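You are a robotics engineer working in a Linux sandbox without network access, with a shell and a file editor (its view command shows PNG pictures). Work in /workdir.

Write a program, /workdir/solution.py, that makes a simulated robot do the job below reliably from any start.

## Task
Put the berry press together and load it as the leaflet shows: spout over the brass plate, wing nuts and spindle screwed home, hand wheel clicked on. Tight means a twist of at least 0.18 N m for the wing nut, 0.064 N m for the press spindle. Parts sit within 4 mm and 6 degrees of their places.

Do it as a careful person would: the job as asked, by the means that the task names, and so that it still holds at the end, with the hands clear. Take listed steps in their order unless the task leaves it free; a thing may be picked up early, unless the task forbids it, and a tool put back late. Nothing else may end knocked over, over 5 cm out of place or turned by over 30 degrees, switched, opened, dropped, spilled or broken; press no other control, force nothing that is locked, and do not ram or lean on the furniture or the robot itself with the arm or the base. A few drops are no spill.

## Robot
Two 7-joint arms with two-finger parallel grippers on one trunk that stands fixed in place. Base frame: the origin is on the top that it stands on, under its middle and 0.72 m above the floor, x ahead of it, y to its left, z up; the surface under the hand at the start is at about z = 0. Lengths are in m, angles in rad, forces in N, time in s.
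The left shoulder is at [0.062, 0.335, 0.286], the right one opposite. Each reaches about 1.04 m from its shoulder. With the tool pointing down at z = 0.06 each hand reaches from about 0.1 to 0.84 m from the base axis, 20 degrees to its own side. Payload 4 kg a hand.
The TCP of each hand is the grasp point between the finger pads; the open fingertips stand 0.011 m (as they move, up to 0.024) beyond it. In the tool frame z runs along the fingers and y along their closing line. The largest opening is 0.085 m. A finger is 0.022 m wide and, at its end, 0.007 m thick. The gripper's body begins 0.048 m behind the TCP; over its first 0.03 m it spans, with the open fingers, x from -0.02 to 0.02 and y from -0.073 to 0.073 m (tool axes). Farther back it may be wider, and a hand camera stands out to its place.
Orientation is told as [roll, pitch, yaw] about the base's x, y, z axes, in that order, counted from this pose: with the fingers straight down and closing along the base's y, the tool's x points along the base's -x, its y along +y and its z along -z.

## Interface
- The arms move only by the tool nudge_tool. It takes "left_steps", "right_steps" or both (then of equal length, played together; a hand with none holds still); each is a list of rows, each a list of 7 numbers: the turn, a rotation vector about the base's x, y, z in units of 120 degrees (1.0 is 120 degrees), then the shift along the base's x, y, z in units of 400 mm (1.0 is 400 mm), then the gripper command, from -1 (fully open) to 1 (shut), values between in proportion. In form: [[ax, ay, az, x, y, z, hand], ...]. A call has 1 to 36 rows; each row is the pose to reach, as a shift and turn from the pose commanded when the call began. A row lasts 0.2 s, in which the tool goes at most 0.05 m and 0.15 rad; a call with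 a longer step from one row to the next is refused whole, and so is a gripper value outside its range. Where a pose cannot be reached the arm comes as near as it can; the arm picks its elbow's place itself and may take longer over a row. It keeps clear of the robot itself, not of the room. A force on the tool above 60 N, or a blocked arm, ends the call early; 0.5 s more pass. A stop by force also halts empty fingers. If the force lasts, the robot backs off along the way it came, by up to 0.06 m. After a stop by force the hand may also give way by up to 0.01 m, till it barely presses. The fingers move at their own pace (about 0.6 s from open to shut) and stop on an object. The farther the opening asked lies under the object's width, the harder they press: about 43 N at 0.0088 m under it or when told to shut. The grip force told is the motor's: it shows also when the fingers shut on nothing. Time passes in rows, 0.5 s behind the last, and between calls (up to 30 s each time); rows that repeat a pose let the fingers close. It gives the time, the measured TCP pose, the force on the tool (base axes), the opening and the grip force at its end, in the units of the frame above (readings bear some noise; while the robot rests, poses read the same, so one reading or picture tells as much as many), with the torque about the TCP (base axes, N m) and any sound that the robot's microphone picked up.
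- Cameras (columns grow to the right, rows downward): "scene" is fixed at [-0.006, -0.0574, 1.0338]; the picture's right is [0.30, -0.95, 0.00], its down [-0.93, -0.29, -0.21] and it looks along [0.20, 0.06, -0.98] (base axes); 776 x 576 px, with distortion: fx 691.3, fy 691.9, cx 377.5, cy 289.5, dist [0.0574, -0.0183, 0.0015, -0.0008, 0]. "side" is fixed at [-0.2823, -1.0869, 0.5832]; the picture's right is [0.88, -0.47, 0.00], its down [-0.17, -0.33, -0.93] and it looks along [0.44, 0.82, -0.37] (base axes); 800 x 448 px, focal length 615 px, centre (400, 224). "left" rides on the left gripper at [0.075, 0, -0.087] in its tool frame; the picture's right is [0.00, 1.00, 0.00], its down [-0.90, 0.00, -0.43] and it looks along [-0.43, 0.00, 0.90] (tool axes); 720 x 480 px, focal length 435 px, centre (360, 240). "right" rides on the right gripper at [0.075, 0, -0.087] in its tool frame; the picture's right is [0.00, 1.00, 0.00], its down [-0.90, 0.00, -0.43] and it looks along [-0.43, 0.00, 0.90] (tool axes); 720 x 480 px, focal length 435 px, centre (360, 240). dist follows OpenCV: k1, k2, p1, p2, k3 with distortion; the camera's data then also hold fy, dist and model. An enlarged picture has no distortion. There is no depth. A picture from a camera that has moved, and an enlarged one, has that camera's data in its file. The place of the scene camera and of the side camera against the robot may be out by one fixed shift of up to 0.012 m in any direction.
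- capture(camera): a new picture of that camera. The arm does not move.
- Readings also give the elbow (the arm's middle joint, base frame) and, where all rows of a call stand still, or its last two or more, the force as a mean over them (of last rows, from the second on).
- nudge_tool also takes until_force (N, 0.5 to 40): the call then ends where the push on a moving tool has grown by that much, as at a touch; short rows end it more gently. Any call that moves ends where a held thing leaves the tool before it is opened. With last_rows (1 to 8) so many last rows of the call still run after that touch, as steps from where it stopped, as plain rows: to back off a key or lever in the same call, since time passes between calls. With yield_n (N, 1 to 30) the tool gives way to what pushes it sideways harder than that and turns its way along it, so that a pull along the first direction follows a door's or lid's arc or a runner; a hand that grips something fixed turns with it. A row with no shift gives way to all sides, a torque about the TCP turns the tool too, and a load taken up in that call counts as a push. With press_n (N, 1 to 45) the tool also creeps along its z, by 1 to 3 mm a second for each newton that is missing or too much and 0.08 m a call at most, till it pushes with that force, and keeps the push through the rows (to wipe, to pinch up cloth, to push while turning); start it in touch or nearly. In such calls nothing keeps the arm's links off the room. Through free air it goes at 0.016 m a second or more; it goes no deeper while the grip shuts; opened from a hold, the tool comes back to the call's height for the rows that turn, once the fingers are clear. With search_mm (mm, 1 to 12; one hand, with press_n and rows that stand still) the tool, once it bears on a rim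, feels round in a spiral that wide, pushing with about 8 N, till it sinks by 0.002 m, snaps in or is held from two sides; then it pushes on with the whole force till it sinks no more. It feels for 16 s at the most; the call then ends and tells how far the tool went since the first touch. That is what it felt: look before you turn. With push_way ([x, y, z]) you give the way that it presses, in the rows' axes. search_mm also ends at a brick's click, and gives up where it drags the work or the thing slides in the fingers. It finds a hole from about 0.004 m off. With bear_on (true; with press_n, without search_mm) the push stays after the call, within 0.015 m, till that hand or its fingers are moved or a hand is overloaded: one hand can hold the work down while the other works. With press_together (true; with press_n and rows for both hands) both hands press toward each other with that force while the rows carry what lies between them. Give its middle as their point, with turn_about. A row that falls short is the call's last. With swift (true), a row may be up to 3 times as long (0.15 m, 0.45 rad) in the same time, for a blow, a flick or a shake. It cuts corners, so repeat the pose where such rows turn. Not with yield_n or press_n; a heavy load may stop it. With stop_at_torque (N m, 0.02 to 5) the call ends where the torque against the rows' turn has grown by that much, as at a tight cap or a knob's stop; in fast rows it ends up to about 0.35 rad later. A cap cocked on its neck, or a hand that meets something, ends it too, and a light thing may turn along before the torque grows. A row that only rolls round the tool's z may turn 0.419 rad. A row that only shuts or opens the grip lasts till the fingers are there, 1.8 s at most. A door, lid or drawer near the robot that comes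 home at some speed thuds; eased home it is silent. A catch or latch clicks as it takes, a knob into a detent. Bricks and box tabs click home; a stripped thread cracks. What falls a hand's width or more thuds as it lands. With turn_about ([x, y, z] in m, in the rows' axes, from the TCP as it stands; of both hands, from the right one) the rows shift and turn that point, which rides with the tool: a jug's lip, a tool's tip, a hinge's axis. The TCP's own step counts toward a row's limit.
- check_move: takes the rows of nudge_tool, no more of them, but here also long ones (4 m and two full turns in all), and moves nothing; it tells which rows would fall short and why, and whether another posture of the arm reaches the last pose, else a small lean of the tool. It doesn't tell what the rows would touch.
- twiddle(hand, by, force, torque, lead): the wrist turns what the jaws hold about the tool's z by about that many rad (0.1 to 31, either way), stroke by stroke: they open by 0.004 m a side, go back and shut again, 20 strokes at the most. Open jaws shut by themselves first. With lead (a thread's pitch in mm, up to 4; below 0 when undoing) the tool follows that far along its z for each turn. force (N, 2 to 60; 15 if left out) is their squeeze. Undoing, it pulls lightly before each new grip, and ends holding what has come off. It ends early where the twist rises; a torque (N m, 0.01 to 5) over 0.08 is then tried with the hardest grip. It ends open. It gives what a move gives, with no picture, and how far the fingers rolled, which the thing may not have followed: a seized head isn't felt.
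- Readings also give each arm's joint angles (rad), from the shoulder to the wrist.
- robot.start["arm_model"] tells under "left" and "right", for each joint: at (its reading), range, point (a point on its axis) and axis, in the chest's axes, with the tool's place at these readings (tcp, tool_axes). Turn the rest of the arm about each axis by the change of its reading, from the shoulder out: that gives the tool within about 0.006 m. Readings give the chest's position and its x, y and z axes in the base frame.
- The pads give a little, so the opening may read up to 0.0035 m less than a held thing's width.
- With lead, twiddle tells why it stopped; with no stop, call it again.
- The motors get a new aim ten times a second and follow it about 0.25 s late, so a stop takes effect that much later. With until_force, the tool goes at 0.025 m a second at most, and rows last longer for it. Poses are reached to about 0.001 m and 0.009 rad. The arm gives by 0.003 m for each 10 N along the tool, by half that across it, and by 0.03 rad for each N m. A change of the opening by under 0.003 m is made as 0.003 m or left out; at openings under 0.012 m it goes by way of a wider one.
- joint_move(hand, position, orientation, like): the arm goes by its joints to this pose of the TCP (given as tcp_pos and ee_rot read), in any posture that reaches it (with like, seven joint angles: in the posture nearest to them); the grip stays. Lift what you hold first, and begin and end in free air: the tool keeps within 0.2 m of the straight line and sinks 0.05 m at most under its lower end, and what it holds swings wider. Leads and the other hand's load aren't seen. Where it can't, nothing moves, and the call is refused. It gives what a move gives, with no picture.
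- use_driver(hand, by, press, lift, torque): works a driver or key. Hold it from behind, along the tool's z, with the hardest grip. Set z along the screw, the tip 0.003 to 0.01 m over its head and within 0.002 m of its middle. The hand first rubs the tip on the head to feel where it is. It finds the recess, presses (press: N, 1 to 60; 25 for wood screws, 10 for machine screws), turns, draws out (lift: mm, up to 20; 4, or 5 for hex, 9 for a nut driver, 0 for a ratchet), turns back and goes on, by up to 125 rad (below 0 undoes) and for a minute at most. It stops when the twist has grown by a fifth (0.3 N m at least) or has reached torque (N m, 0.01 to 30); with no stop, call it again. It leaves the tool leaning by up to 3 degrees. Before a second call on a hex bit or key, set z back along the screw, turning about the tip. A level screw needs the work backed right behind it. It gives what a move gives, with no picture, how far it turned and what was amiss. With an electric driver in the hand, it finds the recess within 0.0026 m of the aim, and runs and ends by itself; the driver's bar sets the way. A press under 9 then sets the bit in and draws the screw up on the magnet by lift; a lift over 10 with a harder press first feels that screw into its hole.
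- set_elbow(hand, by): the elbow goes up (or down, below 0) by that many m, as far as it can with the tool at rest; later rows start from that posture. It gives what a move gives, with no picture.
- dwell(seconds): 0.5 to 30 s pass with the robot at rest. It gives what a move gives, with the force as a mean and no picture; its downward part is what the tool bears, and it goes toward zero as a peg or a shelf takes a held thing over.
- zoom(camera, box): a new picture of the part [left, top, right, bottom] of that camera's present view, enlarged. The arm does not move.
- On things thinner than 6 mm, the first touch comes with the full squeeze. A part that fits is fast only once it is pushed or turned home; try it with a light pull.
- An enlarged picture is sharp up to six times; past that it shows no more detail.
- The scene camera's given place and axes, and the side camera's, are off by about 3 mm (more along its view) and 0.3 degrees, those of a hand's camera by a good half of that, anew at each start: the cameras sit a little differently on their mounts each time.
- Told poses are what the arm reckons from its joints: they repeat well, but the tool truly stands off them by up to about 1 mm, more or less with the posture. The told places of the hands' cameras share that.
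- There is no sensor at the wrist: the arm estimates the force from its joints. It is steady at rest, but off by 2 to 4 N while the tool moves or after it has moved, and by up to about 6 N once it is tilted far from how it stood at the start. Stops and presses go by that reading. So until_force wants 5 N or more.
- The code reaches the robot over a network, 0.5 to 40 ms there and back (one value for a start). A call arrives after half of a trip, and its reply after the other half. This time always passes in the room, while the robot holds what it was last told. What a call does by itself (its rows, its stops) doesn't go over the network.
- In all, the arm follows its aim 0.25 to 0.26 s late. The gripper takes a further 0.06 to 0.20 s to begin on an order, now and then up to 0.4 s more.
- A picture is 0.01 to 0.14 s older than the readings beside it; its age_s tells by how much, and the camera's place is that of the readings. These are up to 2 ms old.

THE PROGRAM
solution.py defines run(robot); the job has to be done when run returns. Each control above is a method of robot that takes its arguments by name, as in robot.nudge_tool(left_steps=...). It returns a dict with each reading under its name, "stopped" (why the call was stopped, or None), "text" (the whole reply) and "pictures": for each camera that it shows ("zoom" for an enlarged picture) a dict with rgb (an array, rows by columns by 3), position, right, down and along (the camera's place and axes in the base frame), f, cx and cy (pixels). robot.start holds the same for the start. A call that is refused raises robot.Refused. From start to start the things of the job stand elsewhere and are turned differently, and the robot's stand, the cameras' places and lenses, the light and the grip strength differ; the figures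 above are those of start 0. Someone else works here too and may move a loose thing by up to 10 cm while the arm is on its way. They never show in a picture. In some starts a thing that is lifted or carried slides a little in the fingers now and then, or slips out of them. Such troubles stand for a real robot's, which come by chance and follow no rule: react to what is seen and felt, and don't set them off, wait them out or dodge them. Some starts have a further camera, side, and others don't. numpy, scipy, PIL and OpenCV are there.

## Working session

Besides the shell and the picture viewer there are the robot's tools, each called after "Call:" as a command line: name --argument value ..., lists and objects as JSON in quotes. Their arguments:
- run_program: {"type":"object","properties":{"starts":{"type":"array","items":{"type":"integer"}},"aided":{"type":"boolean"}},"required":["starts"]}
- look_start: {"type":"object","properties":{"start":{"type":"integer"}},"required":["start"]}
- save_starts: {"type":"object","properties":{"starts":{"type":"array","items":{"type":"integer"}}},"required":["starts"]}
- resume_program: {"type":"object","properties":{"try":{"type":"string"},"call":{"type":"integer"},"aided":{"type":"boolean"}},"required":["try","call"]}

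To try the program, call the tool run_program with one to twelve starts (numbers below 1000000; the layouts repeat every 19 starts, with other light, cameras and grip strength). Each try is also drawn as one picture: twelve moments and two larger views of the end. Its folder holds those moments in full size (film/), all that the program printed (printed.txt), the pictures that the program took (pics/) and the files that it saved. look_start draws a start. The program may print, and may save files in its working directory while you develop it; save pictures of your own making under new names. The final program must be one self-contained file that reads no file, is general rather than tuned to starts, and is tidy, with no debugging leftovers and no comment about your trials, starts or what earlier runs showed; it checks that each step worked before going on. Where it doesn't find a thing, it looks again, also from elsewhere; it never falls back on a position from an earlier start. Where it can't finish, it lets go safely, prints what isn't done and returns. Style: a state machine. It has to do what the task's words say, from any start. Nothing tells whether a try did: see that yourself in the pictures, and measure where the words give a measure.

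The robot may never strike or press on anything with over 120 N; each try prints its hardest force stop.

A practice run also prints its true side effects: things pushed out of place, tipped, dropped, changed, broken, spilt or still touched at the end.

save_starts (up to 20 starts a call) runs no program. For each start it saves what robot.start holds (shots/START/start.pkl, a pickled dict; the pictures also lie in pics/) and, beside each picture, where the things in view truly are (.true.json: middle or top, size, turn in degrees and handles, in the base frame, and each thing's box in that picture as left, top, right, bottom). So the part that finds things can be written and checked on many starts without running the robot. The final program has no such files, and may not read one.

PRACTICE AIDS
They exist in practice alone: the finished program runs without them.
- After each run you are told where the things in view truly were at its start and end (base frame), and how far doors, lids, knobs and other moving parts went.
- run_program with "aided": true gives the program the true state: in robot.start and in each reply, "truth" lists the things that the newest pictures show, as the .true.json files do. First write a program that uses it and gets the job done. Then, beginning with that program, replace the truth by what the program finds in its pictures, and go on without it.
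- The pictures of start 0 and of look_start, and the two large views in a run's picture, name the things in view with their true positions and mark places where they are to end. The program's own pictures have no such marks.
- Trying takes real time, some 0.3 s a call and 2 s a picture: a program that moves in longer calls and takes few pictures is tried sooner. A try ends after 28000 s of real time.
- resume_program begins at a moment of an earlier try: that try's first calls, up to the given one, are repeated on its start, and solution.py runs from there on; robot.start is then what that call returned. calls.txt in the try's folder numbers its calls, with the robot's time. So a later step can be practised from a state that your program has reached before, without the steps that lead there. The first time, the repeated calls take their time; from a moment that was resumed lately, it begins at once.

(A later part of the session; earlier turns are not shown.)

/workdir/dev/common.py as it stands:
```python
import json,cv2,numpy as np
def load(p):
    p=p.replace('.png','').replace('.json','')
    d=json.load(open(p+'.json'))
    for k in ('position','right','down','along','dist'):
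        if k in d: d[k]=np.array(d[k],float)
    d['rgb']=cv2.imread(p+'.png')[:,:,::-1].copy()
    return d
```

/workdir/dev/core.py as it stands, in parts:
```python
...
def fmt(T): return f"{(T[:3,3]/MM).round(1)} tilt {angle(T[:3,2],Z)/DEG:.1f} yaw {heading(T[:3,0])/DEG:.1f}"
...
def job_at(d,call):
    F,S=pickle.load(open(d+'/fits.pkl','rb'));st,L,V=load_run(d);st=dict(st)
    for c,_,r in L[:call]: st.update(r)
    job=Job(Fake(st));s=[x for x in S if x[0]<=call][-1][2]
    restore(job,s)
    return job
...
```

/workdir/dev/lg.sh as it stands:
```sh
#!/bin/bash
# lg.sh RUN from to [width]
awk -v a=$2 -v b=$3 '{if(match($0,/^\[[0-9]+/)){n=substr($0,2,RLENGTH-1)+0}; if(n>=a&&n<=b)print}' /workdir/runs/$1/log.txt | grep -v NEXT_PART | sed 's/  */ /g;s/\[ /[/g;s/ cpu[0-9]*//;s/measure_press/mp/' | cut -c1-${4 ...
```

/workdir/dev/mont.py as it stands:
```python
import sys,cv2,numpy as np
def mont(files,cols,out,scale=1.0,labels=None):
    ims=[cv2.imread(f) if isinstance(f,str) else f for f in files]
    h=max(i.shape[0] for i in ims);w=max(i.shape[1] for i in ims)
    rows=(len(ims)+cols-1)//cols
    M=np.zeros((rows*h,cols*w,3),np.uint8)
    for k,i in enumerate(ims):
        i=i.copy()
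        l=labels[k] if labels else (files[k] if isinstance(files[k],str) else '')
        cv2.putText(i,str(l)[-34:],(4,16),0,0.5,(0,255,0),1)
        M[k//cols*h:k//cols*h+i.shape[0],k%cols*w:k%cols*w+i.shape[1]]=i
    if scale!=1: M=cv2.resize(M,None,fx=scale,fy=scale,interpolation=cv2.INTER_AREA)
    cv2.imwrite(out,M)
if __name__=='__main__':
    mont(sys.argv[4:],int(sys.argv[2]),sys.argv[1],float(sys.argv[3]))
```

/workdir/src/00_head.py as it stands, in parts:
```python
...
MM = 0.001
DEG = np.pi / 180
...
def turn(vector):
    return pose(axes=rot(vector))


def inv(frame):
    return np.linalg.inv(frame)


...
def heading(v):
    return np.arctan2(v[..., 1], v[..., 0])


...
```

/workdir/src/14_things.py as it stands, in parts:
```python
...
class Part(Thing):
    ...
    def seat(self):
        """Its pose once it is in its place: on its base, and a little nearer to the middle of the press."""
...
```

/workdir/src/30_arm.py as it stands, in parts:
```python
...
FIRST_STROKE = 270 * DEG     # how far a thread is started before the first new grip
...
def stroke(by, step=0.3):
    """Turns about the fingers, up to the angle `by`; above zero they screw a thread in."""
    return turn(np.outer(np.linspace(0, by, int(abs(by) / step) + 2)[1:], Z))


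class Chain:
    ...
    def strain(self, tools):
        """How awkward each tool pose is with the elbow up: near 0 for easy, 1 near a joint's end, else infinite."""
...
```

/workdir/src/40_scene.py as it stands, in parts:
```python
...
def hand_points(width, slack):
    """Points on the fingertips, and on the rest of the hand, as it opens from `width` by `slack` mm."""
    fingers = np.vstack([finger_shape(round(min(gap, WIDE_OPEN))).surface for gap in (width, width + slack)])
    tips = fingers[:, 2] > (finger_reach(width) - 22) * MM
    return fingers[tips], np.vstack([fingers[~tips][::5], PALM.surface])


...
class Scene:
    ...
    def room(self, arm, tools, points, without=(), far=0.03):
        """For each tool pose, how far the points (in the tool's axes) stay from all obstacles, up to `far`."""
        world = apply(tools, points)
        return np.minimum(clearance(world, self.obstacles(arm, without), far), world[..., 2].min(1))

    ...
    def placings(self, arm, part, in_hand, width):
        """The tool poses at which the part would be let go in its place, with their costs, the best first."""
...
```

```bash
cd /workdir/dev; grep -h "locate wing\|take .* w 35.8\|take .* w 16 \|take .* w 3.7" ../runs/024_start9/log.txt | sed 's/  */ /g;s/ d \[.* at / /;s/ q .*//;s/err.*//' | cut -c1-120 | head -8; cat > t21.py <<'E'
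from core import *
job=job_at('../runs/024_start9',515);p=job.part;sc=job.scene;a=job.arm;print(fmt(p.seat),a.hold.width)
for a2 in sc.arms:
    print(a2.name,[(round(c,1),round(heading(t[:3,0])/DEG)) for c,t in sc.placings(a2,p,a.in_hand,a.hold.width)])
    T=p.seat@turn(np.outer(np.arange(0,360,30)*DEG,Z))@inv(a.in_hand);tips,rest=hand_points(16,6)
    print(heading(T[:,:3,0]).round(1),a2.chain.strain(T).round(1),a2.chain.strain(T[:,None]@stroke(FIRST_STROKE)).max(1).round(1),(sc.room(None,T,rest,[p])/MM).round(),sep='\n')
E
python t21.py; grep -n "60 N\|above" ../runs/024_start5/log.txt | cut -c1-300; ./lg.sh 024_start16 400 516 | tail -12
```

```text
 fit78 locate wing nut s 0.81 [ 499.5 -305. 7.7] tilt 49.0 yaw 168.3 
 take right w 3.7 cost 1.92 final False lean 15 worldlean 34
 fit83 locate wing nut s 0.44 [ 507.3 -315.6 13.9] tilt 132.2 yaw 174.8 
 fit84 locate wing nut s 0.81 [ 500.1 -315.6 7. ] tilt 46.9 yaw 169.0 
 take right w 3.7 cost 1.92 final False lean 15 worldlean 32
 fit89 locate wing nut s 0.46 [ 506.9 -315.9 14.4] tilt 131.0 yaw 175.0 
 fit90 locate wing nut s 0.71 [ 499.3 -315.9 7.7] tilt 49.9 yaw 170.5 
 take right w 3.7 cost 1.92 final False lean 15 worldlean 35
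[174.3  -7.2 124. ] tilt 0.0 yaw -22.7 16
left [(np.float64(1.6), 67), (np.float64(1.7), 52), (np.float64(2.4), 82), (np.float64(2.5), 37)]
[ 2.7 -3.  -2.5 -2.  -1.4 -0.9 -0.4  0.1  0.7  1.2  1.7  2.2]
[0.3 0.1 0.1 0.1 0.  0.  0.1 0.1 0.2 0.4 inf 0.9]
[inf inf inf inf inf inf inf inf 0.9 0.3 0.6 inf]
[15. 15. 15. 15. 15. 15. 15. 15. 15. 15. 15. 15.]
right [(np.float64(1.6), -158), (np.float64(1.8), -143), (np.float64(2.0), -173), (np.float64(3.1), -128)]
[ 2.7 -3.  -2.5 -2.  -1.4 -0.9 -0.4  0.1  0.7  1.2  1.7  2.2]
[0.1 0.2 0.5 inf 0.7 0.2 0.1 0.1 0.1 0.  0.1 0.1]
[inf 0.7 0.3 0.8 inf inf inf inf inf inf inf inf]
[15. 15. 15. 15. 15. 15. 15. 15. 15. 15. 15. 15.]
350:    # 616 nudge_tool right {} ['stops so far: 1, the hardest at 60 N', 'stopped in row 1 (right hand): the force on the tool passed its limit at 60 N (the readings are from after the stop); the commanded pose is now the measured one'] z 30.0 F [ 1.4 -1.6  3.4] M [ 0.32  0.24 -0.01] gap 25.6 grip
351:    # 617 nudge_tool right {} ['stops so far: 1, the hardest at 60 N'] z 28.0 F [ 0.5 -1.7  0.2] M [0.41 0.15 0.05] gap 47.7 grip 0.0 q7 -0.527
354:    # 618 nudge_tool right {} ['stops so far: 1, the hardest at 60 N'] z 68.1 F [ 1.2 -1.3 -0.5] M [0.48 0.05 0.19] gap 47.7 grip 0.0 q7 -0.555
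355:    # 620 nudge_tool right {} ['stops so far: 1, the hardest at 60 N'] z 378.1 F [ 1.1  1.5 -2.7] M [0.   0.17 0.2 ] gap 47.7 grip 0.1 q7 0.094
358:    # 622 nudge_tool left {} ['stops so far: 1, the hardest at 60 N'] z 315.1 F [ 0.9  1.2 -2.5] M [-0.21  0.12  0.09] gap 85.1 grip 0.0 q7 -0.641
359:    # 624 nudge_tool left {} ['stops so far: 1, the hardest at 60 N'] z 315.7 F [ 0.6  3.8 -1.9] M [-0.61  0.08  0.03] gap 85.1 grip 0.1 q7 -0.991
361:    # 627 nudge_tool left {} ['stops so far: 1, the hardest at 60 N'] z 379.4 F [ 0.2 -0.1 -1. ] M [-0.03  0.07  0.13] gap 85.1 grip 0.1 q7 -0.021
363:    # 629 nudge_tool right {} ['stops so far: 1, the hardest at 60 N'] z 111.6 F [ 1.9  0.1 -0.2] M [0.03 0.32 0.27] gap 47.7 grip 0.1 q7 0.096
364:    # 631 nudge_tool right {} ['stops so far: 1, the hardest at 60 N'] z 112.1 F [ 0.1 -2.2 -0.5] M [0.27 0.11 0.2 ] gap 47.7 grip 0.0 q7 -0.194
367:    # 634 nudge_tool right {} ['stops so far: 1, the hardest at 60 N'] z 54.9 F [ 1.1  0.3 -1. ] M [-0.13  0.14  0.15] gap 47.7 grip 0.1 q7 -0.846
370:    # 636 nudge_tool right {'until_force': 8} ['stops so far: 1, the hardest at 60 N'] z 25.7 F [ 1.1 -1.5 -0.5] M [ 0.36  0.33 -0.03] gap 47.7 grip 0.1 q7 -0.824
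371:    # 637 nudge_tool right {} ['stops so far: 1, the hardest at 60 N'] z 25.7 F [ 1.1 -1.4  0.2] M [0.23 0.18 0.09] gap 35.5 grip 34.4 q7 -0.824
374:    # 639 nudge_tool right {'until_force': 10} ['stops so far: 1, the hardest at 60 N'] z 50.6 F [ 0.5 -1.4 -1.4] M [0.22 0.03 0.03] gap 35.5 grip 34.2 q7 -0.833
376:    # 641 nudge_tool right {} ['stops so far: 1, the hardest at 60 N'] z 82.9 F [ 2.9 -1.2 -0.6] M [ 0.66 -0.01  0.39] gap 35.5 grip 34.4 q7 1.449
379:    # 644 nudge_tool left {} ['stops so far: 1, the hardest at 60 N'] z 89.6 F [-0.5  1.1 -1.2] M [-0.27 -0.11  0.03] gap 85.1 grip 0.0 q7 0.681
380:    # 646 nudge_tool left {} ['stops so far: 1, the hardest at 60 N'] z 164.4 F [ 0.9  1.6 -3.1] M [-0.57  0.   -0.28] gap 85.1 grip 0.0 q7 0.471
382:    # 648 nudge_tool left {} ['stops so far: 1, the hardest at 60 N'] z 99.2 F [ 2.6  3.1 -2.1] M [-0.45  0.11 -0.3 ] gap 28.2 grip 0.1 q7 0.674
385:    # 650 nudge_tool left {'until_force': 8} ['stops so far: 1, the hardest at 60 N'] z 79.6 F [ 2.7  2.5 -0.9] M [-0.36  0.19 -0.3 ] gap 28.2 grip 0.1 q7 0.717
386:    # 651 nudge_tool left {} ['stops so far: 1, the hardest at 60 N'] z 79.6 F [ 2.4  2.1 -0.6] M [-0.32  0.15 -0.24] gap 16.0 grip 30.4 q7 0.717
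389:    # 653 nudge_tool right {} ['stops so far: 1, the hardest at 60 N'] z 83.0 F [ 2.9 -1.3 -0.3] M [0.64 0.   0.4 ] gap 48.0 grip 0.0 q7 1.449
390:    # 654 nudge_tool right {} ['stops so far: 1, the hardest at 60 N'] z 120.1 F [ 2.1 -1.4 -1.4] M [0.57 0.05 0.19] gap 48.0 grip 0.1 q7 1.435
391:    # 656 nudge_tool right {} ['stops so far: 1, the hardest at 60 N'] z 379.9 F [ 1.3 -0.2  0. ] M [0.29 0.14 0.05] gap 48.0 grip 0.1 q7 -0.03
395:    # 659 nudge_tool left {} ['stops so far: 1, the hardest at 60 N'] z 175.5 F [ 0.6  3.4 -0.6] M [-0.49  0.04 -0.03] gap 16.0 grip 30.6 q7 -1.916
398:    # 661 nudge_tool left {} ['stops so far: 1, the hardest at 60 N'] z 174.3 F [-0.5  1.8  0. ] M [-0.29 -0.13 -0.04] gap 16.0 grip 30.8 q7 -1.92
401:    # 663 nudge_tool left {'until_force': 6} ['stops so far: 1, the hardest at 60 N', 'stopped in row 7 (left hand): FORCE'] z 163.5 F [ 0.8  1.7 -0.1] M [-0.2   0.2   0.09] gap 16.0 grip 30.6 q7 -1.908
402:    # 664 nudge_tool left {} ['stops so far: 1, the hardest at 60 N'] z 167.8 F [ 0.9  1.5 -1.5] M [-0.21  0.07  0.06] gap 16.0 grip 30.7 q7 -1.915
405:    # 666 nudge_tool left {'until_force': 6} ['stops so far: 1, the hardest at 60 N', 'stopped in row 5 (left hand): FORCE'] z 164.4 F [0.4 3.  0.4] M [-0.31  0.01  0.18] gap 16.0 grip 30.8 q7 -1.897
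406:    # 667 nudge_tool left {} ['stops so far: 1, the hardest at 60 N'] z 167.7 F [-0.3  2.1 -1.3] M [-0.27 -0.11  0.13] gap 16.0 grip 30.9 q7 -1.895
409:    # 669 nudge_tool left {'until_force': 6} ['stops so far: 1, the hardest at 60 N', 'stopped in row 5 (left hand): FORCE'] z 164.4 F [0.4 0.9 0.6] M [-0.09  0.09  0.1 ] gap 16.0 grip 30.4 q7 -1.899
410:    # 670 nudge_tool left {} ['stops so far: 1, the hardest at 60 N'] z 167.3 F [-0.4  1.7 -1.5] M [-0.26 -0.1   0.06] gap 16.0 grip 30.6 q7 -1.902
413:    # 672 nudge_tool left {'until_force': 6} ['stops so far: 1, the hardest at 60 N', 'stopped in row 9 (left hand): FORCE'] z 156.9 F [-0.2  0.4  0.6] M [-0.1   0.    0.03] gap 16.0 grip 30.3 q7 -1.866
415:    # 673 nudge_tool left {'press_n': 3} ['stops so far: 1, the hardest at 60 N'] z 156.4 F [ 0.5 -3.4  3.5] M [-0.43  0.16  0.1 ] gap 16.0 grip 30.6 q7 0.457
416:    # 674 nudge_tool left {'press_n': 3} ['stops so far: 1, the hardest at 60 N'] z 156.0 F [-4.3 -4.9  0.9] M [-0.34 -0.26  0.03] gap 16.0 grip 30.8 q7 2.094
417:    # 675 nudge_tool left {} ['stops so far: 1, the hardest at 60 N'] z 155.9 F [-1.6  1.6  0. ] M [-0.2  -0.3   0.01] gap 46.1 grip 0.1 q7 2.096
419:    # 676 nudge_tool left {} ['stops so far: 1, the hardest at 60 N'] z 157.3 F [-1.7  2.3 -0.5] M [-0.35 -0.26  0.03] gap 46.1 grip 0.1 q7 2.11
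420:    # 677 nudge_tool left {} ['stops so far: 1, the hardest at 60 N'] z 157.0 F [-0.4  0.1 -0.6] M [-0.07 -0.15 -0.07] gap 46.1 grip 0.1 q7 0.611
421:    # 678 nudge_tool left {} ['stops so far: 1, the hardest at 60 N'] z 156.8 F [0.5 2.3 0.4] M [-0.42  0.1  -0.05] gap 46.1 grip 0.1 q7 0.363
422:    # 679 nudge_tool left {} ['stops so far: 1, the hardest at 60 N'] z 156.8 F [ 1.9 -5.8  0.4] M [-0.68  0.24 -0.04] gap 16.0 grip 43.0 q7 0.361
426:    # 681 nudge_tool left {} ['stops so far: 1, the hardest at 60 N'] z 156.7 F [1.  2.7 0.4] M [-0.56  0.24 -0.05] gap 27.5 grip 0.0 q7 0.36
427:    # 682 nudge_tool left {} ['stops so far: 1, the hardest at 60 N'] z 196.4 F [-1.  -0.4  0.2] M [ 0.04 -0.25  0.01] gap 27.5 grip 0.1 q7 0.319
428:    # 684 nudge_tool left {} ['stops so far: 1, the hardest at 60 N'] z 379.6 F [-1.6  1.5  0.9] M [-0.12 -0.34  0.01] gap 27.5 grip 0.1 q7 0.63
429:    # 685 joint_move left {} ['stops so far: 1, the hardest at 60 N'] z 379.7 F [ 0.5  1.9 -0.8] M [-0.36  0.04  0.08] gap 27.5 grip 0.1 q7 0.035
432:    # 687 nudge_tool right {} ['stops so far: 1, the hardest at 60 N'] z 315.2 F [ 0.  -0.7  0.3] M [0.07 0.08 0.02] gap 48.0 grip 0.1 q7 -0.822
433:    # 689 nudge_tool right {} ['stops so far: 1, the hardest at 60 N'] z 314.9 F [0.2 0.6 0. ] M [-0.01  0.04  0.07] gap 48.0 grip 0.1 q7 -1.325
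436:    # 692 nudge_tool right {} ['stops so far: 1, the hardest at 60 N'] z 246.8 F [ 2.5  0.2 -0.3] M [0.04 0.35 0.16] gap 48.0 grip 0.1 q7 -0.098
437:    # 694 nudge_tool right {} ['stops so far: 1, the hardest at 60 N'] z 247.0 F [ 1.7 -0.6 -0.7] M [0.16 0.1  0.13] gap 48.0 grip 0.1 q7 -0.391
440:    # 697 nudge_tool right {} ['stops so far: 1, the hardest at 60 N'] z 380.0 F [ 2.  -0.1 -0.6] M [0.   0.52 0.17] gap 48.0 grip 0.0 q7 -0.099
441:    # 699 nudge_tool left {} ['stops so far: 1, the hardest at 60 N'] z 190.7 F [-0.5  3.3 -0.4] M [-0.42 -0.07  0.04] gap 47.7 grip 0.1 q7 -2.381
444:    # 701 nudge_tool left {'until_force': 8} ['stops so far: 1, the hardest at 60 N'] z 161.0 F [0.7 1.6 0.4] M [-0.14  0.11  0.02] gap 47.7 grip 0.1 q7 -2.374
445:    # 702 nudge_tool left {} ['stops so far: 1, the hardest at 60 N'] z 161.1 F [0.7 0.6 0.3] M [-0.23  0.1   0.04] gap 35.8 grip 34.5 q7 -2.375
448:    # 704 nudge_tool left {} ['stops so far: 1, the hardest at 60 N'] z 160.9 F [ 0.6  1.8 -0.1] M [-0.16  0.1   0.03] gap 46.1 grip 0.1 q7 -2.374
449:    # 705 nudge_tool left {} ['stops so far: 1, the hardest at 60 N'] z 161.1 F [ 1.1  2.  -0.9] M [-0.34  0.04 -0.01] gap 46.1 grip 0.0 q7 -0.222
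450:    # 706 nudge_tool left {} ['stops so far: 1, the hardest at 60 N'] z 161.5 F [1.  1.4 0.1] M [-0.19  0.19  0.01] gap 46.1 grip 0.0 q7 1.379
452:    # 707 nudge_tool left {} ['stops so far: 1, the hardest at 60 N'] z 158.5 F [0.8 1.5 0.2] M [-0.26  0.13  0.02] gap 46.1 grip 0.0 q7 1.377
453:    # 708 nudge_tool left {} ['stops so far: 1, the hardest at 60 N'] z 158.7 F [-1.2  1.4 -0.4] M [-0.22 -0.18  0.04] gap 46.1 grip 0.1 q7 -0.192
454:    # 709 nudge_tool left {} ['stops so far: 1, the hardest at 60 N'] z 158.7 F [-1.1  1.7  0. ] M [-0.35 -0.16 -0.12] gap 46.1 grip 0.0 q7 -0.41
455:    # 710 nudge_tool left {} ['stops so far: 1, the hardest at 60 N'] z 158.4 F [-1.3  3.6  0.5] M [-0.34 -0.15 -0.06] gap 16.0 grip 43.3 q7 -0.412
456:    # 711 nudge_tool left {} ['stops so far: 1, the hardest at 60 N'] z 158.3 F [-1.5  2.1 -1.3] M [-0.3  -0.2   0.09] gap 16.0 grip 42.4 q7 -0.241
457:    # 712 nudge_tool left {} ['stops so far: 1, the hardest at 60 N'] z 158.3 F [-1.8  1.7 -1. ] M [-0.31 -0.23  0.08] gap 45.4 grip 0.1 q7 -0.241
458:    # 713 nudge_tool left {} ['stops so far: 1, the hardest at 60 N'] z 158.3 F [-1.6  1.7 -1.3] M [-0.3  -0.21  0.08] gap 45.4 grip 0.2 q7 -0.241
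459:    # 714 nudge_tool left {} ['stops so far: 1, the hardest at 60 N'] z 158.3 F [-1.5  1.6 -1. ] M [-0.31 -0.2   0.08] gap 16.0 grip 42.3 q7 -0.241
460:    # 715 nudge_tool left {} ['stops so far: 1, the hardest at 60 N'] z 158.2 F [-0.8  0.9  1. ] M [-0.16 -0.12  0.  ] gap 16.0 grip 42.1 q7 -0.073
461:    # 716 nudge_tool left {} ['stops so far: 1, the hardest at 60 N'] z 158.2 F [-1.1  0.5  0.9] M [-0.14 -0.16 -0.03] gap 45.4 grip 0.0 q7 -0.07
462:    # 717 nudge_tool left {} ['stops so far: 1, the hardest at 60 N'] z 158.2 F [-1.1  0.6  0.9] M [-0.15 -0.16 -0.04] gap 45.4 grip 0.1 q7 -0.072
463:    # 718 nudge_tool left {} ['stops so far: 1, the hardest at 60 N'] z 158.2 F [-1.1  0.7  1. ] M [-0.16 -0.15 -0.04] gap 16.0 grip 42.8 q7 -0.072
464:    # 719 nudge_tool left {'stop_at_torque': 0.5} ['stops so far: 1, the hardest at 60 N'] z 157.8 F [-4.7  0.9 -1.7] M [-0.13 -0.11  0.  ] gap 16.0 grip 42.6 q7 1.47
465:    # 720 nudge_tool left {} ['stops so far: 1, the hardest at 60 N'] z 157.8 F [0.1 0.5 0.2] M [-0.15 -0.03  0.  ] gap 45.4 grip 0.0 q7 1.47
466:    # 721 nudge_tool left {} ['stops so far: 1, the hardest at 60 N'] z 158.5 F [0.  1.5 0.1] M [-0.33  0.01 -0.05] gap 45.4 grip 0.0 q7 -0.07
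467:    # 722 nudge_tool left {} ['stops so far: 1, the hardest at 60 N'] z 157.9 F [ 0.5  2.3 -1.8] M [-0.32  0.01 -0.04] gap 45.4 grip 0.1 q7 -0.283
468:    # 723 nudge_tool left {} ['stops so far: 1, the hardest at 60 N'] z 158.2 F [ 0.4  4.5 -1.4] M [-0.29 -0.06 -0.05] gap 16.0 grip 42.4 q7 -0.283
469:    # 724 nudge_tool left {'stop_at_torque': 0.5} ['stops so far: 1, the hardest at 60 N'] z 157.6 F [2.5 3.9 0.7] M [-0.04 -0.01  0.02] gap 16.0 grip 42.7 q7 1.215
470:    # 725 nudge_tool left {'stop_at_torque': 0.5} ['stops so far: 1, the hardest at 60 N'] z 157.5 F [1.4 5.8 0. ] M [-0.42 -0.28 -0.05] gap 16.0 grip 42.5 q7 1.456
471:    # 726 nudge_tool left {} ['stops so far: 1, the hardest at 60 N'] z 157.9 F [0.4 2.1 0.4] M [-0.37  0.03 -0.08] gap 45.4 grip 0.1 q7 1.459
472:    # 727 nudge_tool left {} ['stops so far: 1, the hardest at 60 N'] z 158.0 F [-0.1  2.   0. ] M [-0.29 -0.03  0.06] gap 45.4 grip 0.1 q7 -0.072
473:    # 728 nudge_tool left {} ['stops so far: 1, the hardest at 60 N'] z 157.4 F [-1.   0.  -0.7] M [-0.11 -0.2  -0.03] gap 45.4 grip 0.0 q7 -0.288
474:    # 729 nudge_tool left {} ['stops so far: 1, the hardest at 60 N'] z 157.9 F [-0.6  0.9  0.5] M [ 0.01 -0.21 -0.04] gap 16.0 grip 43.1 q7 -0.29
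475:    # 730 nudge_tool left {'stop_at_torque': 0.5} ['stops so far: 1, the hardest at 60 N'] z 157.1 F [2.3 2.5 0.3] M [-0.36 -0.08 -0.1 ] gap 16.0 grip 42.3 q7 1.213
476:    # 731 nudge_tool left {'stop_at_torque': 0.5} ['stops so far: 1, the hardest at 60 N'] z 157.1 F [2.2 1.  0.5] M [-0.15 -0.21  0.01] gap 16.0 grip 43.3 q7 1.457
477:    # 732 nudge_tool left {} ['stops so far: 1, the hardest at 60 N'] z 157.2 F [ 0.4  2.1 -0.2] M [-0.35 -0.01 -0.02] gap 45.4 grip 0.0 q7 1.456
478:    # 733 nudge_tool left {} ['stops so far: 1, the hardest at 60 N'] z 156.9 F [-0.3  1.6  0.2] M [-0.26  0.02 -0.01] gap 45.4 grip 0.1 q7 -0.07
479:    # 734 nudge_tool left {} ['stops so far: 1, the hardest at 60 N'] z 156.6 F [-1.   1.8  0.1] M [-0.34 -0.21  0.07] gap 45.4 grip 0.1 q7 -0.274
480:    # 735 nudge_tool left {} ['stops so far: 1, the hardest at 60 N'] z 156.6 F [-0.8  3.9  1. ] M [-0.28 -0.2   0.04] gap 16.0 grip 43.0 q7 -0.276
481:    # 736 nudge_tool left {'stop_at_torque': 0.5} ['stops so far: 1, the hardest at 60 N'] z 156.1 F [ 0.  -0.1  1. ] M [-0.26 -0.13  0.06] gap 16.0 grip 42.5 q7 1.218
482:    # 737 nudge_tool left {'stop_at_torque': 0.5} ['stops so far: 1, the hardest at 60 N'] z 156.1 F [2.6 0.6 0.3] M [-0.16 -0.05  0.  ] gap 16.0 grip 43.0 q7 1.452
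483:    # 738 nudge_tool left {} ['stops so far: 1, the hardest at 60 N'] z 155.9 F [ 1.   0.9 -0.3] M [-0.08  0.18 -0.01] gap 45.4 grip 0.0 q7 1.457
484:    # 739 nudge_tool left {} ['stops so far: 1, the hardest at 60 N'] z 156.0 F [1.3 0.8 0.3] M [-0.21  0.29  0.09] gap 45.4 grip 0.0 q7 -0.073
485:    # 740 nudge_tool left {} ['stops so far: 1, the hardest at 60 N'] z 156.0 F [ 0.1  0.7 -2.3] M [-0.21 -0.02  0.06] gap 45.4 grip 0.0 q7 -0.283
486:    # 741 nudge_tool left {} ['stops so far: 1, the hardest at 60 N'] z 156.1 F [ 0.3  3.2 -1.7] M [-0.17  0.01  0.07] gap 16.0 grip 43.2 q7 -0.284
< truncated lines 109-145 >
...1.9  1.6  1. ] M [-0.16 -0.07 -0.3 ] gap 14.7 grip 43.0 q7 2.553
524:    # 779 nudge_tool left {} ['stops so far: 1, the hardest at 60 N'] z 152.5 F [-1.8  1.9  1.1] M [-0.28 -0.25 -0.03] gap 46.1 grip 0.1 q7 2.545
525:    # 780 nudge_tool left {} ['stops so far: 1, the hardest at 60 N'] z 151.7 F [-1.9  1.1  1. ] M [-0.21 -0.3  -0.01] gap 46.1 grip 0.0 q7 2.555
526:    # 781 nudge_tool left {} ['stops so far: 1, the hardest at 60 N'] z 151.3 F [-1.5  1.4  0.9] M [-0.15 -0.17 -0.11] gap 14.7 grip 42.6 q7 2.557
527:    # 782 nudge_tool left {} ['stops so far: 1, the hardest at 60 N'] z 151.3 F [-1.1 -0.3 -0.3] M [-0.04 -0.14  0.5 ] gap 15.4 grip 43.0 q7 2.71
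528:    # 783 nudge_tool left {} ['stops so far: 1, the hardest at 60 N'] z 151.3 F [-0.8  0.3 -0.2] M [ 0.01 -0.05 -0.01] gap 46.1 grip 0.0 q7 2.726
529:    # 784 nudge_tool left {} ['stops so far: 1, the hardest at 60 N'] z 192.3 F [-0.7  1.1 -2.5] M [-0.22 -0.16  0.07] gap 46.1 grip 0.0 q7 2.672
531:    # 786 nudge_tool left {} ['stops so far: 1, the hardest at 60 N'] z 239.7 F [-1.6  1.  -0.5] M [-0.18 -0.16  0.03] gap 85.1 grip 0.1 q7 1.496
532:    # 789 nudge_tool left {} ['stops so far: 1, the hardest at 60 N'] z 239.9 F [ 1.3 -0.2 -0.5] M [0.02 0.16 0.09] gap 85.1 grip 0.1 q7 0.663
537:    # 793 nudge_tool left {} ['stops so far: 1, the hardest at 60 N'] z 316.2 F [-0.2  1.6  0.3] M [-0.29 -0.02 -0.03] gap 85.1 grip 0.0 q7 0.281
538:    # 796 nudge_tool left {} ['stops so far: 1, the hardest at 60 N'] z 316.7 F [ 0.2  0.6 -1.6] M [-0.17 -0.06 -0.01] gap 85.1 grip 0.1 q7 0.674
541:    # 800 nudge_tool left {} ['stops so far: 1, the hardest at 60 N'] z 380.1 F [ 0.2 -0.4  0.3] M [-0.02  0.1   0.02] gap 85.1 grip 0.1 q7 0.433
542:    # 801 joint_move left {} ['stops so far: 1, the hardest at 60 N'] z 379.9 F [ 0.7  2.3 -1.6] M [-0.31  0.1   0.08] gap 85.1 grip 0.1 q7 0.033
544:    # 803 nudge_tool right {} ['stops so far: 1, the hardest at 60 N'] z 124.4 F [ 1.6 -1.1 -0.3] M [ 0.43  0.25 -0.01] gap 28.2 grip 0.0 q7 -0.278
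545:    # 805 nudge_tool right {} ['stops so far: 1, the hardest at 60 N'] z 124.5 F [ 0.4 -2.   0.3] M [ 0.43 -0.05  0.2 ] gap 28.2 grip 0.0 q7 -0.583
549:    # 808 nudge_tool right {} ['stops so far: 1, the hardest at 60 N'] z 65.5 F [ 2.2 -0.3  0.4] M [0.29 0.09 0.17] gap 24.0 grip 0.0 q7 0.061
552:    # 810 nudge_tool right {'until_force': 8} ['stops so far: 1, the hardest at 60 N'] z 31.4 F [ 1.  -0.2  0.8] M [0.49 0.23 0.18] gap 24.0 grip 0.0 q7 0.044
553:    # 811 nudge_tool right {} ['stops so far: 1, the hardest at 60 N'] z 31.7 F [1.7 1.4 0.7] M [0.12 0.22 0.24] gap 11.5 grip 36.1 q7 0.045
556:    # 813 nudge_tool right {'until_force': 10} ['stops so far: 1, the hardest at 60 N'] z 57.0 F [ 1.8 -0.1 -0.2] M [0.36 0.   0.04] gap 11.5 grip 35.6 q7 0.045
558:    # 815 nudge_tool right {} ['stops so far: 1, the hardest at 60 N'] z 74.1 F [ 3.  -1.2 -1.2] M [0.39 0.28 0.42] gap 11.2 grip 36.0 q7 -0.719
561:    # 818 nudge_tool left {} ['stops so far: 1, the hardest at 60 N'] z 139.4 F [ 1.2  1.7 -1.8] M [-0.47  0.1  -0.21] gap 85.1 grip 0.2 q7 1.045
562:    # 820 nudge_tool left {} ['stops so far: 1, the hardest at 60 N'] z 158.0 F [ 1.3  1.1 -1.7] M [-0.32 -0.07 -0.16] gap 85.1 grip 0.0 q7 0.962
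564:    # 822 nudge_tool left {} ['stops so far: 1, the hardest at 60 N'] z 122.2 F [-0.7  2.3 -1.3] M [-0.44 -0.17 -0.08] gap 40.3 grip 0.1 q7 1.007
567:    # 824 nudge_tool left {'until_force': 8} ['stops so far: 1, the hardest at 60 N'] z 92.9 F [ 1.7  2.1 -0.9] M [-0.27  0.08 -0.19] gap 40.3 grip 0.0 q7 0.997
568:    # 825 nudge_tool left {} ['stops so far: 1, the hardest at 60 N'] z 92.9 F [ 1.4  2.4 -1. ] M [-0.35  0.09 -0.18] gap 27.5 grip 38.2 q7 0.997
571:    # 827 nudge_tool right {} ['stops so far: 1, the hardest at 60 N'] z 74.4 F [ 3.  -1.2 -0.2] M [0.44 0.28 0.44] gap 23.0 grip 0.1 q7 -0.719
572:    # 828 nudge_tool right {} ['stops so far: 1, the hardest at 60 N'] z 117.6 F [ 2.8  0.5 -1.6] M [0.33 0.43 0.27] gap 23.0 grip 0.2 q7 -0.747
573:    # 830 nudge_tool right {} ['stops so far: 1, the hardest at 60 N'] z 380.2 F [ 1.5 -1.1 -0.3] M [0.24 0.14 0.06] gap 23.0 grip 0.1 q7 -0.112
577:    # 833 nudge_tool left {} ['stops so far: 1, the hardest at 60 N'] z 260.3 F [-1.4  0.4 -2.5] M [-0.08 -0.12 -0.05] gap 27.5 grip 37.6 q7 -0.536
578:    # 834 nudge_tool left {} ['stops so far: 1, the hardest at 60 N'] z 208.5 F [-0.4  0.7 -1.4] M [-0.09 -0.12  0.04] gap 27.5 grip 37.7 q7 -2.018
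581:    # 836 nudge_tool left {} ['stops so far: 1, the hardest at 60 N'] z 209.7 F [-0.6  1.3 -1.3] M [-0.17 -0.13  0.1 ] gap 27.5 grip 37.8 q7 -2.019
584:    # 838 nudge_tool left {} ['stops so far: 1, the hardest at 60 N'] z 208.8 F [-1.   2.8 -1.6] M [-0.43 -0.09  0.15] gap 27.5 grip 38.1 q7 -2.047
587:    # 840 nudge_tool left {} ['stops so far: 1, the hardest at 60 N'] z 209.3 F [-1.3  3.2 -1.1] M [-0.48 -0.12  0.14] gap 27.5 grip 37.6 q7 -2.046
590:    # 842 nudge_tool left {'until_force': 6} ['stops so far: 1, the hardest at 60 N', 'stopped in row 15 (left hand): FORCE'] z 178.3 F [0.  0.2 0.6] M [-0.19 -0.09  0.09] gap 27.2 grip 37.2 q7 -2.025
592:    # 843 nudge_tool left {'press_n': 3} ['stops so far: 1, the hardest at 60 N'] z 177.2 F [-3.2  1.7  3.4] M [-0.01  0.02  0.06] gap 27.2 grip 37.2 q7 0.335
593:    # 844 nudge_tool left {'press_n': 3} ['stops so far: 1, the hardest at 60 N'] z 176.0 F [-1.7  8.5  2.8] M [-0.24  0.4   0.09] gap 27.2 grip 36.7 q7 1.984
594:    # 845 nudge_tool left {} ['stops so far: 1, the hardest at 60 N'] z 176.0 F [2.5 1.9 2. ] M [-0.27  0.39  0.09] gap 36.5 grip 0.1 q7 1.986
596:    # 846 nudge_tool left {} ['stops so far: 1, the hardest at 60 N'] z 174.8 F [0.4 2.  1.3] M [-0.29  0.04 -0.01] gap 36.5 grip 0.1 q7 1.995
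597:    # 847 nudge_tool left {} ['stops so far: 1, the hardest at 60 N'] z 175.0 F [ 0.4  1.5 -0.3] M [-0.25 -0.03  0.13] gap 35.8 grip 0.0 q7 0.398
598:    # 848 nudge_tool left {} ['stops so far: 1, the hardest at 60 N'] z 173.4 F [-1.6  3.5  0.4] M [-0.53 -0.28  0.04] gap 36.5 grip 0.0 q7 -1.384
599:    # 849 nudge_tool left {} ['stops so far: 1, the hardest at 60 N'] z 173.3 F [-3.   3.5  0.7] M [-0.5  -0.37  0.08] gap 27.2 grip 42.5 q7 -1.384
600:    # 850 nudge_tool left {'stop_at_torque': 0.5} ['stops so far: 1, the hardest at 60 N'] z 171.8 F [ 0.3 -3.2 -0.4] M [-0.17 -0.01  0.01] gap 27.2 grip 42.7 q7 1.129
601:    # 851 nudge_tool left {'stop_at_torque': 0.5} ['stops so far: 1, the hardest at 60 N'] z 170.8 F [0.4 1.6 0.4] M [-0.31  0.05  0.08] gap 27.2 grip 42.8 q7 2.81
602:    # 852 nudge_tool left {} ['stops so far: 1, the hardest at 60 N'] z 170.8 F [0.3 1.6 0.2] M [-0.31  0.04  0.1 ] gap 35.8 grip 0.0 q7 2.808
603:    # 853 nudge_tool left {} ['stops so far: 1, the hardest at 60 N'] z 170.6 F [-0.2  3.1  0.1] M [-0.56 -0.04  0.07] gap 35.8 grip 0.0 q7 0.436
604:    # 854 nudge_tool left {} ['stops so far: 1, the hardest at 60 N'] z 171.2 F [-0.8  0.3 -0.5] M [-0.09 -0.16  0.04] gap 35.8 grip 0.0 q7 -1.368
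605:    # 855 nudge_tool left {} ['stops so far: 1, the hardest at 60 N'] z 171.1 F [-0.8  0.6  0.3] M [-0.07 -0.09  0.06] gap 27.2 grip 42.2 q7 -1.37
606:    # 856 nudge_tool left {'stop_at_torque': 0.5} ['stops so far: 1, the hardest at 60 N'] z 169.8 F [ 0.1 -1.6 -0.6] M [-0.26  0.16  0.02] gap 27.2 grip 43.3 q7 1.168
607:    # 857 nudge_tool left {'stop_at_torque': 0.5} ['stops so far: 1, the hardest at 60 N'] z 168.9 F [-1.  0. -1.] M [-0.12 -0.05  0.  ] gap 27.2 grip 42.9 q7 2.852
608:    # 858 nudge_tool left {} ['stops so far: 1, the hardest at 60 N'] z 168.9 F [-0.6  0.6 -1. ] M [-0.11 -0.05  0.02] gap 35.8 grip 0.2 q7 2.85
609:    # 859 nudge_tool left {} ['stops so far: 1, the hardest at 60 N'] z 169.3 F [-0.1  1.4  0.4] M [-0.31 -0.01  0.02] gap 35.8 grip 0.1 q7 0.497
610:    # 860 nudge_tool left {} ['stops so far: 1, the hardest at 60 N'] z 168.7 F [-0.9  2.  -0.6] M [-0.43 -0.1   0.08] gap 35.8 grip 0.0 q7 -1.34
611:    # 861 nudge_tool left {} ['stops so far: 1, the hardest at 60 N'] z 168.8 F [-1.3  2.7 -0.7] M [-0.43 -0.02  0.09] gap 27.2 grip 42.9 q7 -1.332
612:    # 862 nudge_tool left {'stop_at_torque': 0.5} ['stops so far: 1, the hardest at 60 N'] z 167.5 F [ 1.4 -1.  -0.3] M [-0.28  0.17  0.08] gap 27.2 grip 42.7 q7 1.192
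613:    # 863 nudge_tool left {'stop_at_torque': 0.5} ['stops so far: 1, the hardest at 60 N'] z 166.6 F [-2.6  0.  -0.3] M [-0.35  0.02  0.08] gap 27.2 grip 42.4 q7 2.883
614:    # 864 nudge_tool left {} ['stops so far: 1, the hardest at 60 N'] z 169.0 F [ 0.6  2.9 -0.3] M [-0.58  0.1   0.  ] gap 35.8 grip 0.2 q7 2.88
615:    # 865 nudge_tool left {} ['stops so far: 1, the hardest at 60 N'] z 169.0 F [ 1.   0.9 -0.4] M [-0.28  0.1   0.08] gap 35.8 grip 0.1 q7 0.443
616:    # 866 nudge_tool left {} ['stops so far: 1, the hardest at 60 N'] z 169.4 F [ 0.   1.3 -0.5] M [-0.26  0.    0.  ] gap 35.8 grip 0.0 q7 -1.367
617:    # 867 nudge_tool left {} ['stops so far: 1, the hardest at 60 N'] z 169.2 F [ 0.1  1.5 -0.5] M [-0.28 -0.02  0.04] gap 27.2 grip 43.3 q7 -1.367
618:    # 868 nudge_tool left {'stop_at_torque': 0.5} ['stops so far: 1, the hardest at 60 N', 'stopped in row 3 (left hand): the torque grew by the amount asked; the commanded pose is now the measured one'] z 169.1 F [-1.2  1.4 -0.3] M [-0.32 -0.14 -0.07] gap 28.2 grip 43.2 q7 -1.223
619:    # 869 nudge_tool left {} ['stops so far: 1, the hardest at 60 N'] z 169.0 F [-0.5  1.3 -0.7] M [-0.34 -0.1   0.03] gap 36.8 grip 0.0 q7 -1.23
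620:    # 870 nudge_tool left {} ['stops so far: 1, the hardest at 60 N'] z 169.1 F [-0.8  1.2 -0.6] M [-0.32 -0.15  0.03] gap 36.8 grip 0.0 q7 -1.23
621:    # 871 nudge_tool left {} ['stops so far: 1, the hardest at 60 N'] z 169.2 F [-1.   2.   0.1] M [-0.36 -0.1   0.01] gap 28.2 grip 42.7 q7 -1.23
622:    # 872 nudge_tool left {} ['stops so far: 1, the hardest at 60 N'] z 167.8 F [ 0.4  1.2 -0.1] M [-0.26 -0.03  0.35] gap 26.9 grip 42.8 q7 -0.304
623:    # 873 nudge_tool left {} ['stops so far: 1, the hardest at 60 N'] z 168.9 F [0.7 1.4 0.5] M [-0.18  0.07  0.02] gap 35.8 grip 0.0 q7 -0.291
624:    # 874 nudge_tool left {} ['stops so far: 1, the hardest at 60 N'] z 209.2 F [ 0.5  0.8 -2.2] M [-0.16  0.16 -0.02] gap 35.8 grip 0.2 q7 -0.325
626:    # 876 nudge_tool left {} ['stops so far: 1, the hardest at 60 N'] z 243.4 F [-0.2  2.3 -0.1] M [-0.35 -0.04 -0.03] gap 85.1 grip 0.0 q7 0.449
627:    # 879 nudge_tool left {} ['stops so far: 1, the hardest at 60 N'] z 242.9 F [-0.5  0.6  1.8] M [-0.16 -0.02  0.08] gap 84.8 grip 0.0 q7 0.73
633:    # 883 nudge_tool left {} ['stops so far: 1, the hardest at 60 N'] z 125.6 F [-0.8  0.9 -0.2] M [-0.09 -0.17  0.06] gap 85.1 grip 0.1 q7 1.133
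634:    # 885 nudge_tool left {} ['stops so far: 1, the hardest at 60 N'] z 126.0 F [ 0.1  1.5 -0.2] M [-0.28 -0.03  0.06] gap 84.8 grip 0.1 q7 1.388
637:    # 888 nudge_tool left {} ['stops so far: 1, the hardest at 60 N'] z 61.2 F [-0.2  2.3 -0.6] M [-0.34 -0.03  0.03] gap 70.1 grip 0.0 q7 1.157
640:    # 890 nudge_tool left {'until_force': 8} ['stops so far: 1, the hardest at 60 N'] z 29.7 F [-0.6  1.3  1.9] M [-0.21 -0.09 -0.02] gap 70.1 grip 0.0 q7 1.215
641:    # 891 nudge_tool left {} ['stops so far: 1, the hardest at 60 N'] z 29.8 F [-0.5  1.4  1.9] M [-0.22 -0.07 -0.02] gap 57.0 grip 33.9 q7 1.216
644:    # 893 nudge_tool left {'until_force': 10} ['stops so far: 1, the hardest at 60 N'] z 55.1 F [ 0.   1.4 -1.8] M [-0.3  -0.04 -0.07] gap 57.0 grip 33.9 q7 1.168
646:    # 895 nudge_tool left {} ['stops so far: 1, the hardest at 60 N'] z 203.6 F [-1.   2.4 -1.3] M [-0.41 -0.17  0.06] gap 57.0 grip 33.3 q7 0.763
649:    # 897 nudge_tool left {} ['stops so far: 1, the hardest at 60 N'] z 203.3 F [-0.9  2.6 -1.7] M [-0.46 -0.17  0.05] gap 57.0 grip 34.0 q7 0.761
652:    # 899 nudge_tool left {'until_force': 6} ['stops so far: 1, the hardest at 60 N'] z 182.0 F [0.1 1.8 3. ] M [-0.4   0.08  0.09] gap 57.0 grip 34.1 q7 0.778
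654:    # 900 nudge_tool left {} ['stops so far: 1, the hardest at 60 N'] z 180.1 F [0.5 1.9 1.2] M [-0.37  0.01  0.11] gap 64.0 grip 0.0 q7 0.78
655:    # 901 nudge_tool left {} ['stops so far: 1, the hardest at 60 N'] z 215.6 F [-0.6  1.4 -1.1] M [-0.34 -0.16  0.05] gap 64.0 grip 0.0 q7 0.747
657:    # 903 nudge_tool left {} ['stops so far: 1, the hardest at 60 N'] z 275.1 F [0.5 1.1 0. ] M [-0.22  0.03 -0.03] gap 85.1 grip 0.1 q7 0.913
658:    # 906 nudge_tool left {} ['stops so far: 1, the hardest at 60 N'] z 274.4 F [1.6 2.6 0. ] M [-0.32  0.27  0.04] gap 85.1 grip 0.1 q7 0.675
662:    # 909 nudge_tool left {} ['stops so far: 1, the hardest at 60 N'] z 274.6 F [1.8 2.4 0.1] M [-0.3   0.29  0.04] gap 0.0 grip 34.3 q7 0.677
663:    # 911 nudge_tool left {} ['stops so far: 1, the hardest at 60 N'] z 213.3 F [-0.9  1.1  1.4] M [-0.23 -0.12  0.05] gap 0.0 grip 34.4 q7 0.833
664:    # 912 nudge_tool left {'until_force': 5} ['stops so far: 1, the hardest at 60 N', 'stopped in row 10 (left hand): FORCE'] z 202.6 F [-0.7  2.4  1.5] M [-0.3  -0.01  0.08] gap 0.0 grip 33.2 q7 0.838
665:    # 913 nudge_tool left {'press_n': 16} ['stops so far: 1, the hardest at 60 N'] z 202.3 F [-4.1  4.4 16.8] M [-0.19  0.1   0.08] gap 0.0 grip 32.5 q7 0.838
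666:    # 914 nudge_tool left {'press_n': 24} ['heard: snap', 'stops so far: 1, the hardest at 60 N'] z 201.5 F [-5.6  5.6 24.4] M [-0.15  0.21  0.04] gap 0.0 grip 33.2 q7 0.84
667:    # 915 nudge_tool left {} ['stops so far: 1, the hardest at 60 N'] z 220.1 F [-0.8  0.7 -1.7] M [-0.2  -0.09  0.03] gap 0.0 grip 34.5 q7 0.812
669:    # 917 nudge_tool left {} ['stops so far: 1, the hardest at 60 N'] z 276.2 F [ 0.   0.7 -1.6] M [-0.13 -0.02  0.04] gap 85.1 grip 0.0 q7 0.906
670:    # 920 nudge_tool left {} ['stops so far: 1, the hardest at 60 N'] z 276.1 F [ 2.   2.4 -1.3] M [-0.34  0.3   0.03] gap 85.1 grip 0.1 q7 0.668
 fit113 _see_held wing nut s 0.72 d [-0.1 0. 1.4] r [0.3 2.7 -0.1] at [343.4 -90.4 142.7] tilt 2.9 yaw -100.3 err [-0.6 0.2 0.2] ttilt 3
 # 510 nudge_tool left {'until_force': 6} ['stopped in row 9 (left hand): FORCE'] z 160.2 F [2.8 -1.7 0.2] M [-0.04 0.45 -0.02] gap 16.0 grip 27.8 q7 -2.044
[510 t696] START_THREAD WING NUT left
 # 511 nudge_tool left {'press_n': 3} [] z 159.4 F [-1.1 -4.7 3.9] M [0.02 -0.02 0.06] gap 16.0 grip 28.8 q7 0.283
 # 512 nudge_tool left {'press_n': 3} [] z 159.1 F [-1.7 -7.2 3.1] M [0.25 0.36 0.08] gap 16.0 grip 28.5 q7 1.88
 # 513 nudge_tool left {} [] z 159.0 F [1.7 -2.6 -1.2] M [0.44 0.23 0.15] gap 46.1 grip 0.0 q7 1.881
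[513 t706] SCREW WING NUT left
 # 514 nudge_tool left {} [] z 154.6 F [1.5 -1.7 0.1] M [0.08 0.23 -0.1 ] gap 46.1 grip 0.0 q7 1.929
 # 516 nudge_tool left {} [] z 154.0 F [1.9 -0.4 -0.1] M [-0.05 0.25 -0.04] gap 46.1 grip 0.1 q7 0.066
 # 517 nudge_tool left {} [] z 155.3 F [3.2 -7.8 -0.4] M [-0.1 0.35 -0.14] gap 16.0 grip 39.3 q7 0.065
REFUSED nudge_tool was refused: row 1 steps farther than a row can; nothing moved
 [518] SETBACK in screw wing nut: nudge_tool was refused: row 1 steps farther than a row can; nothing moved
```

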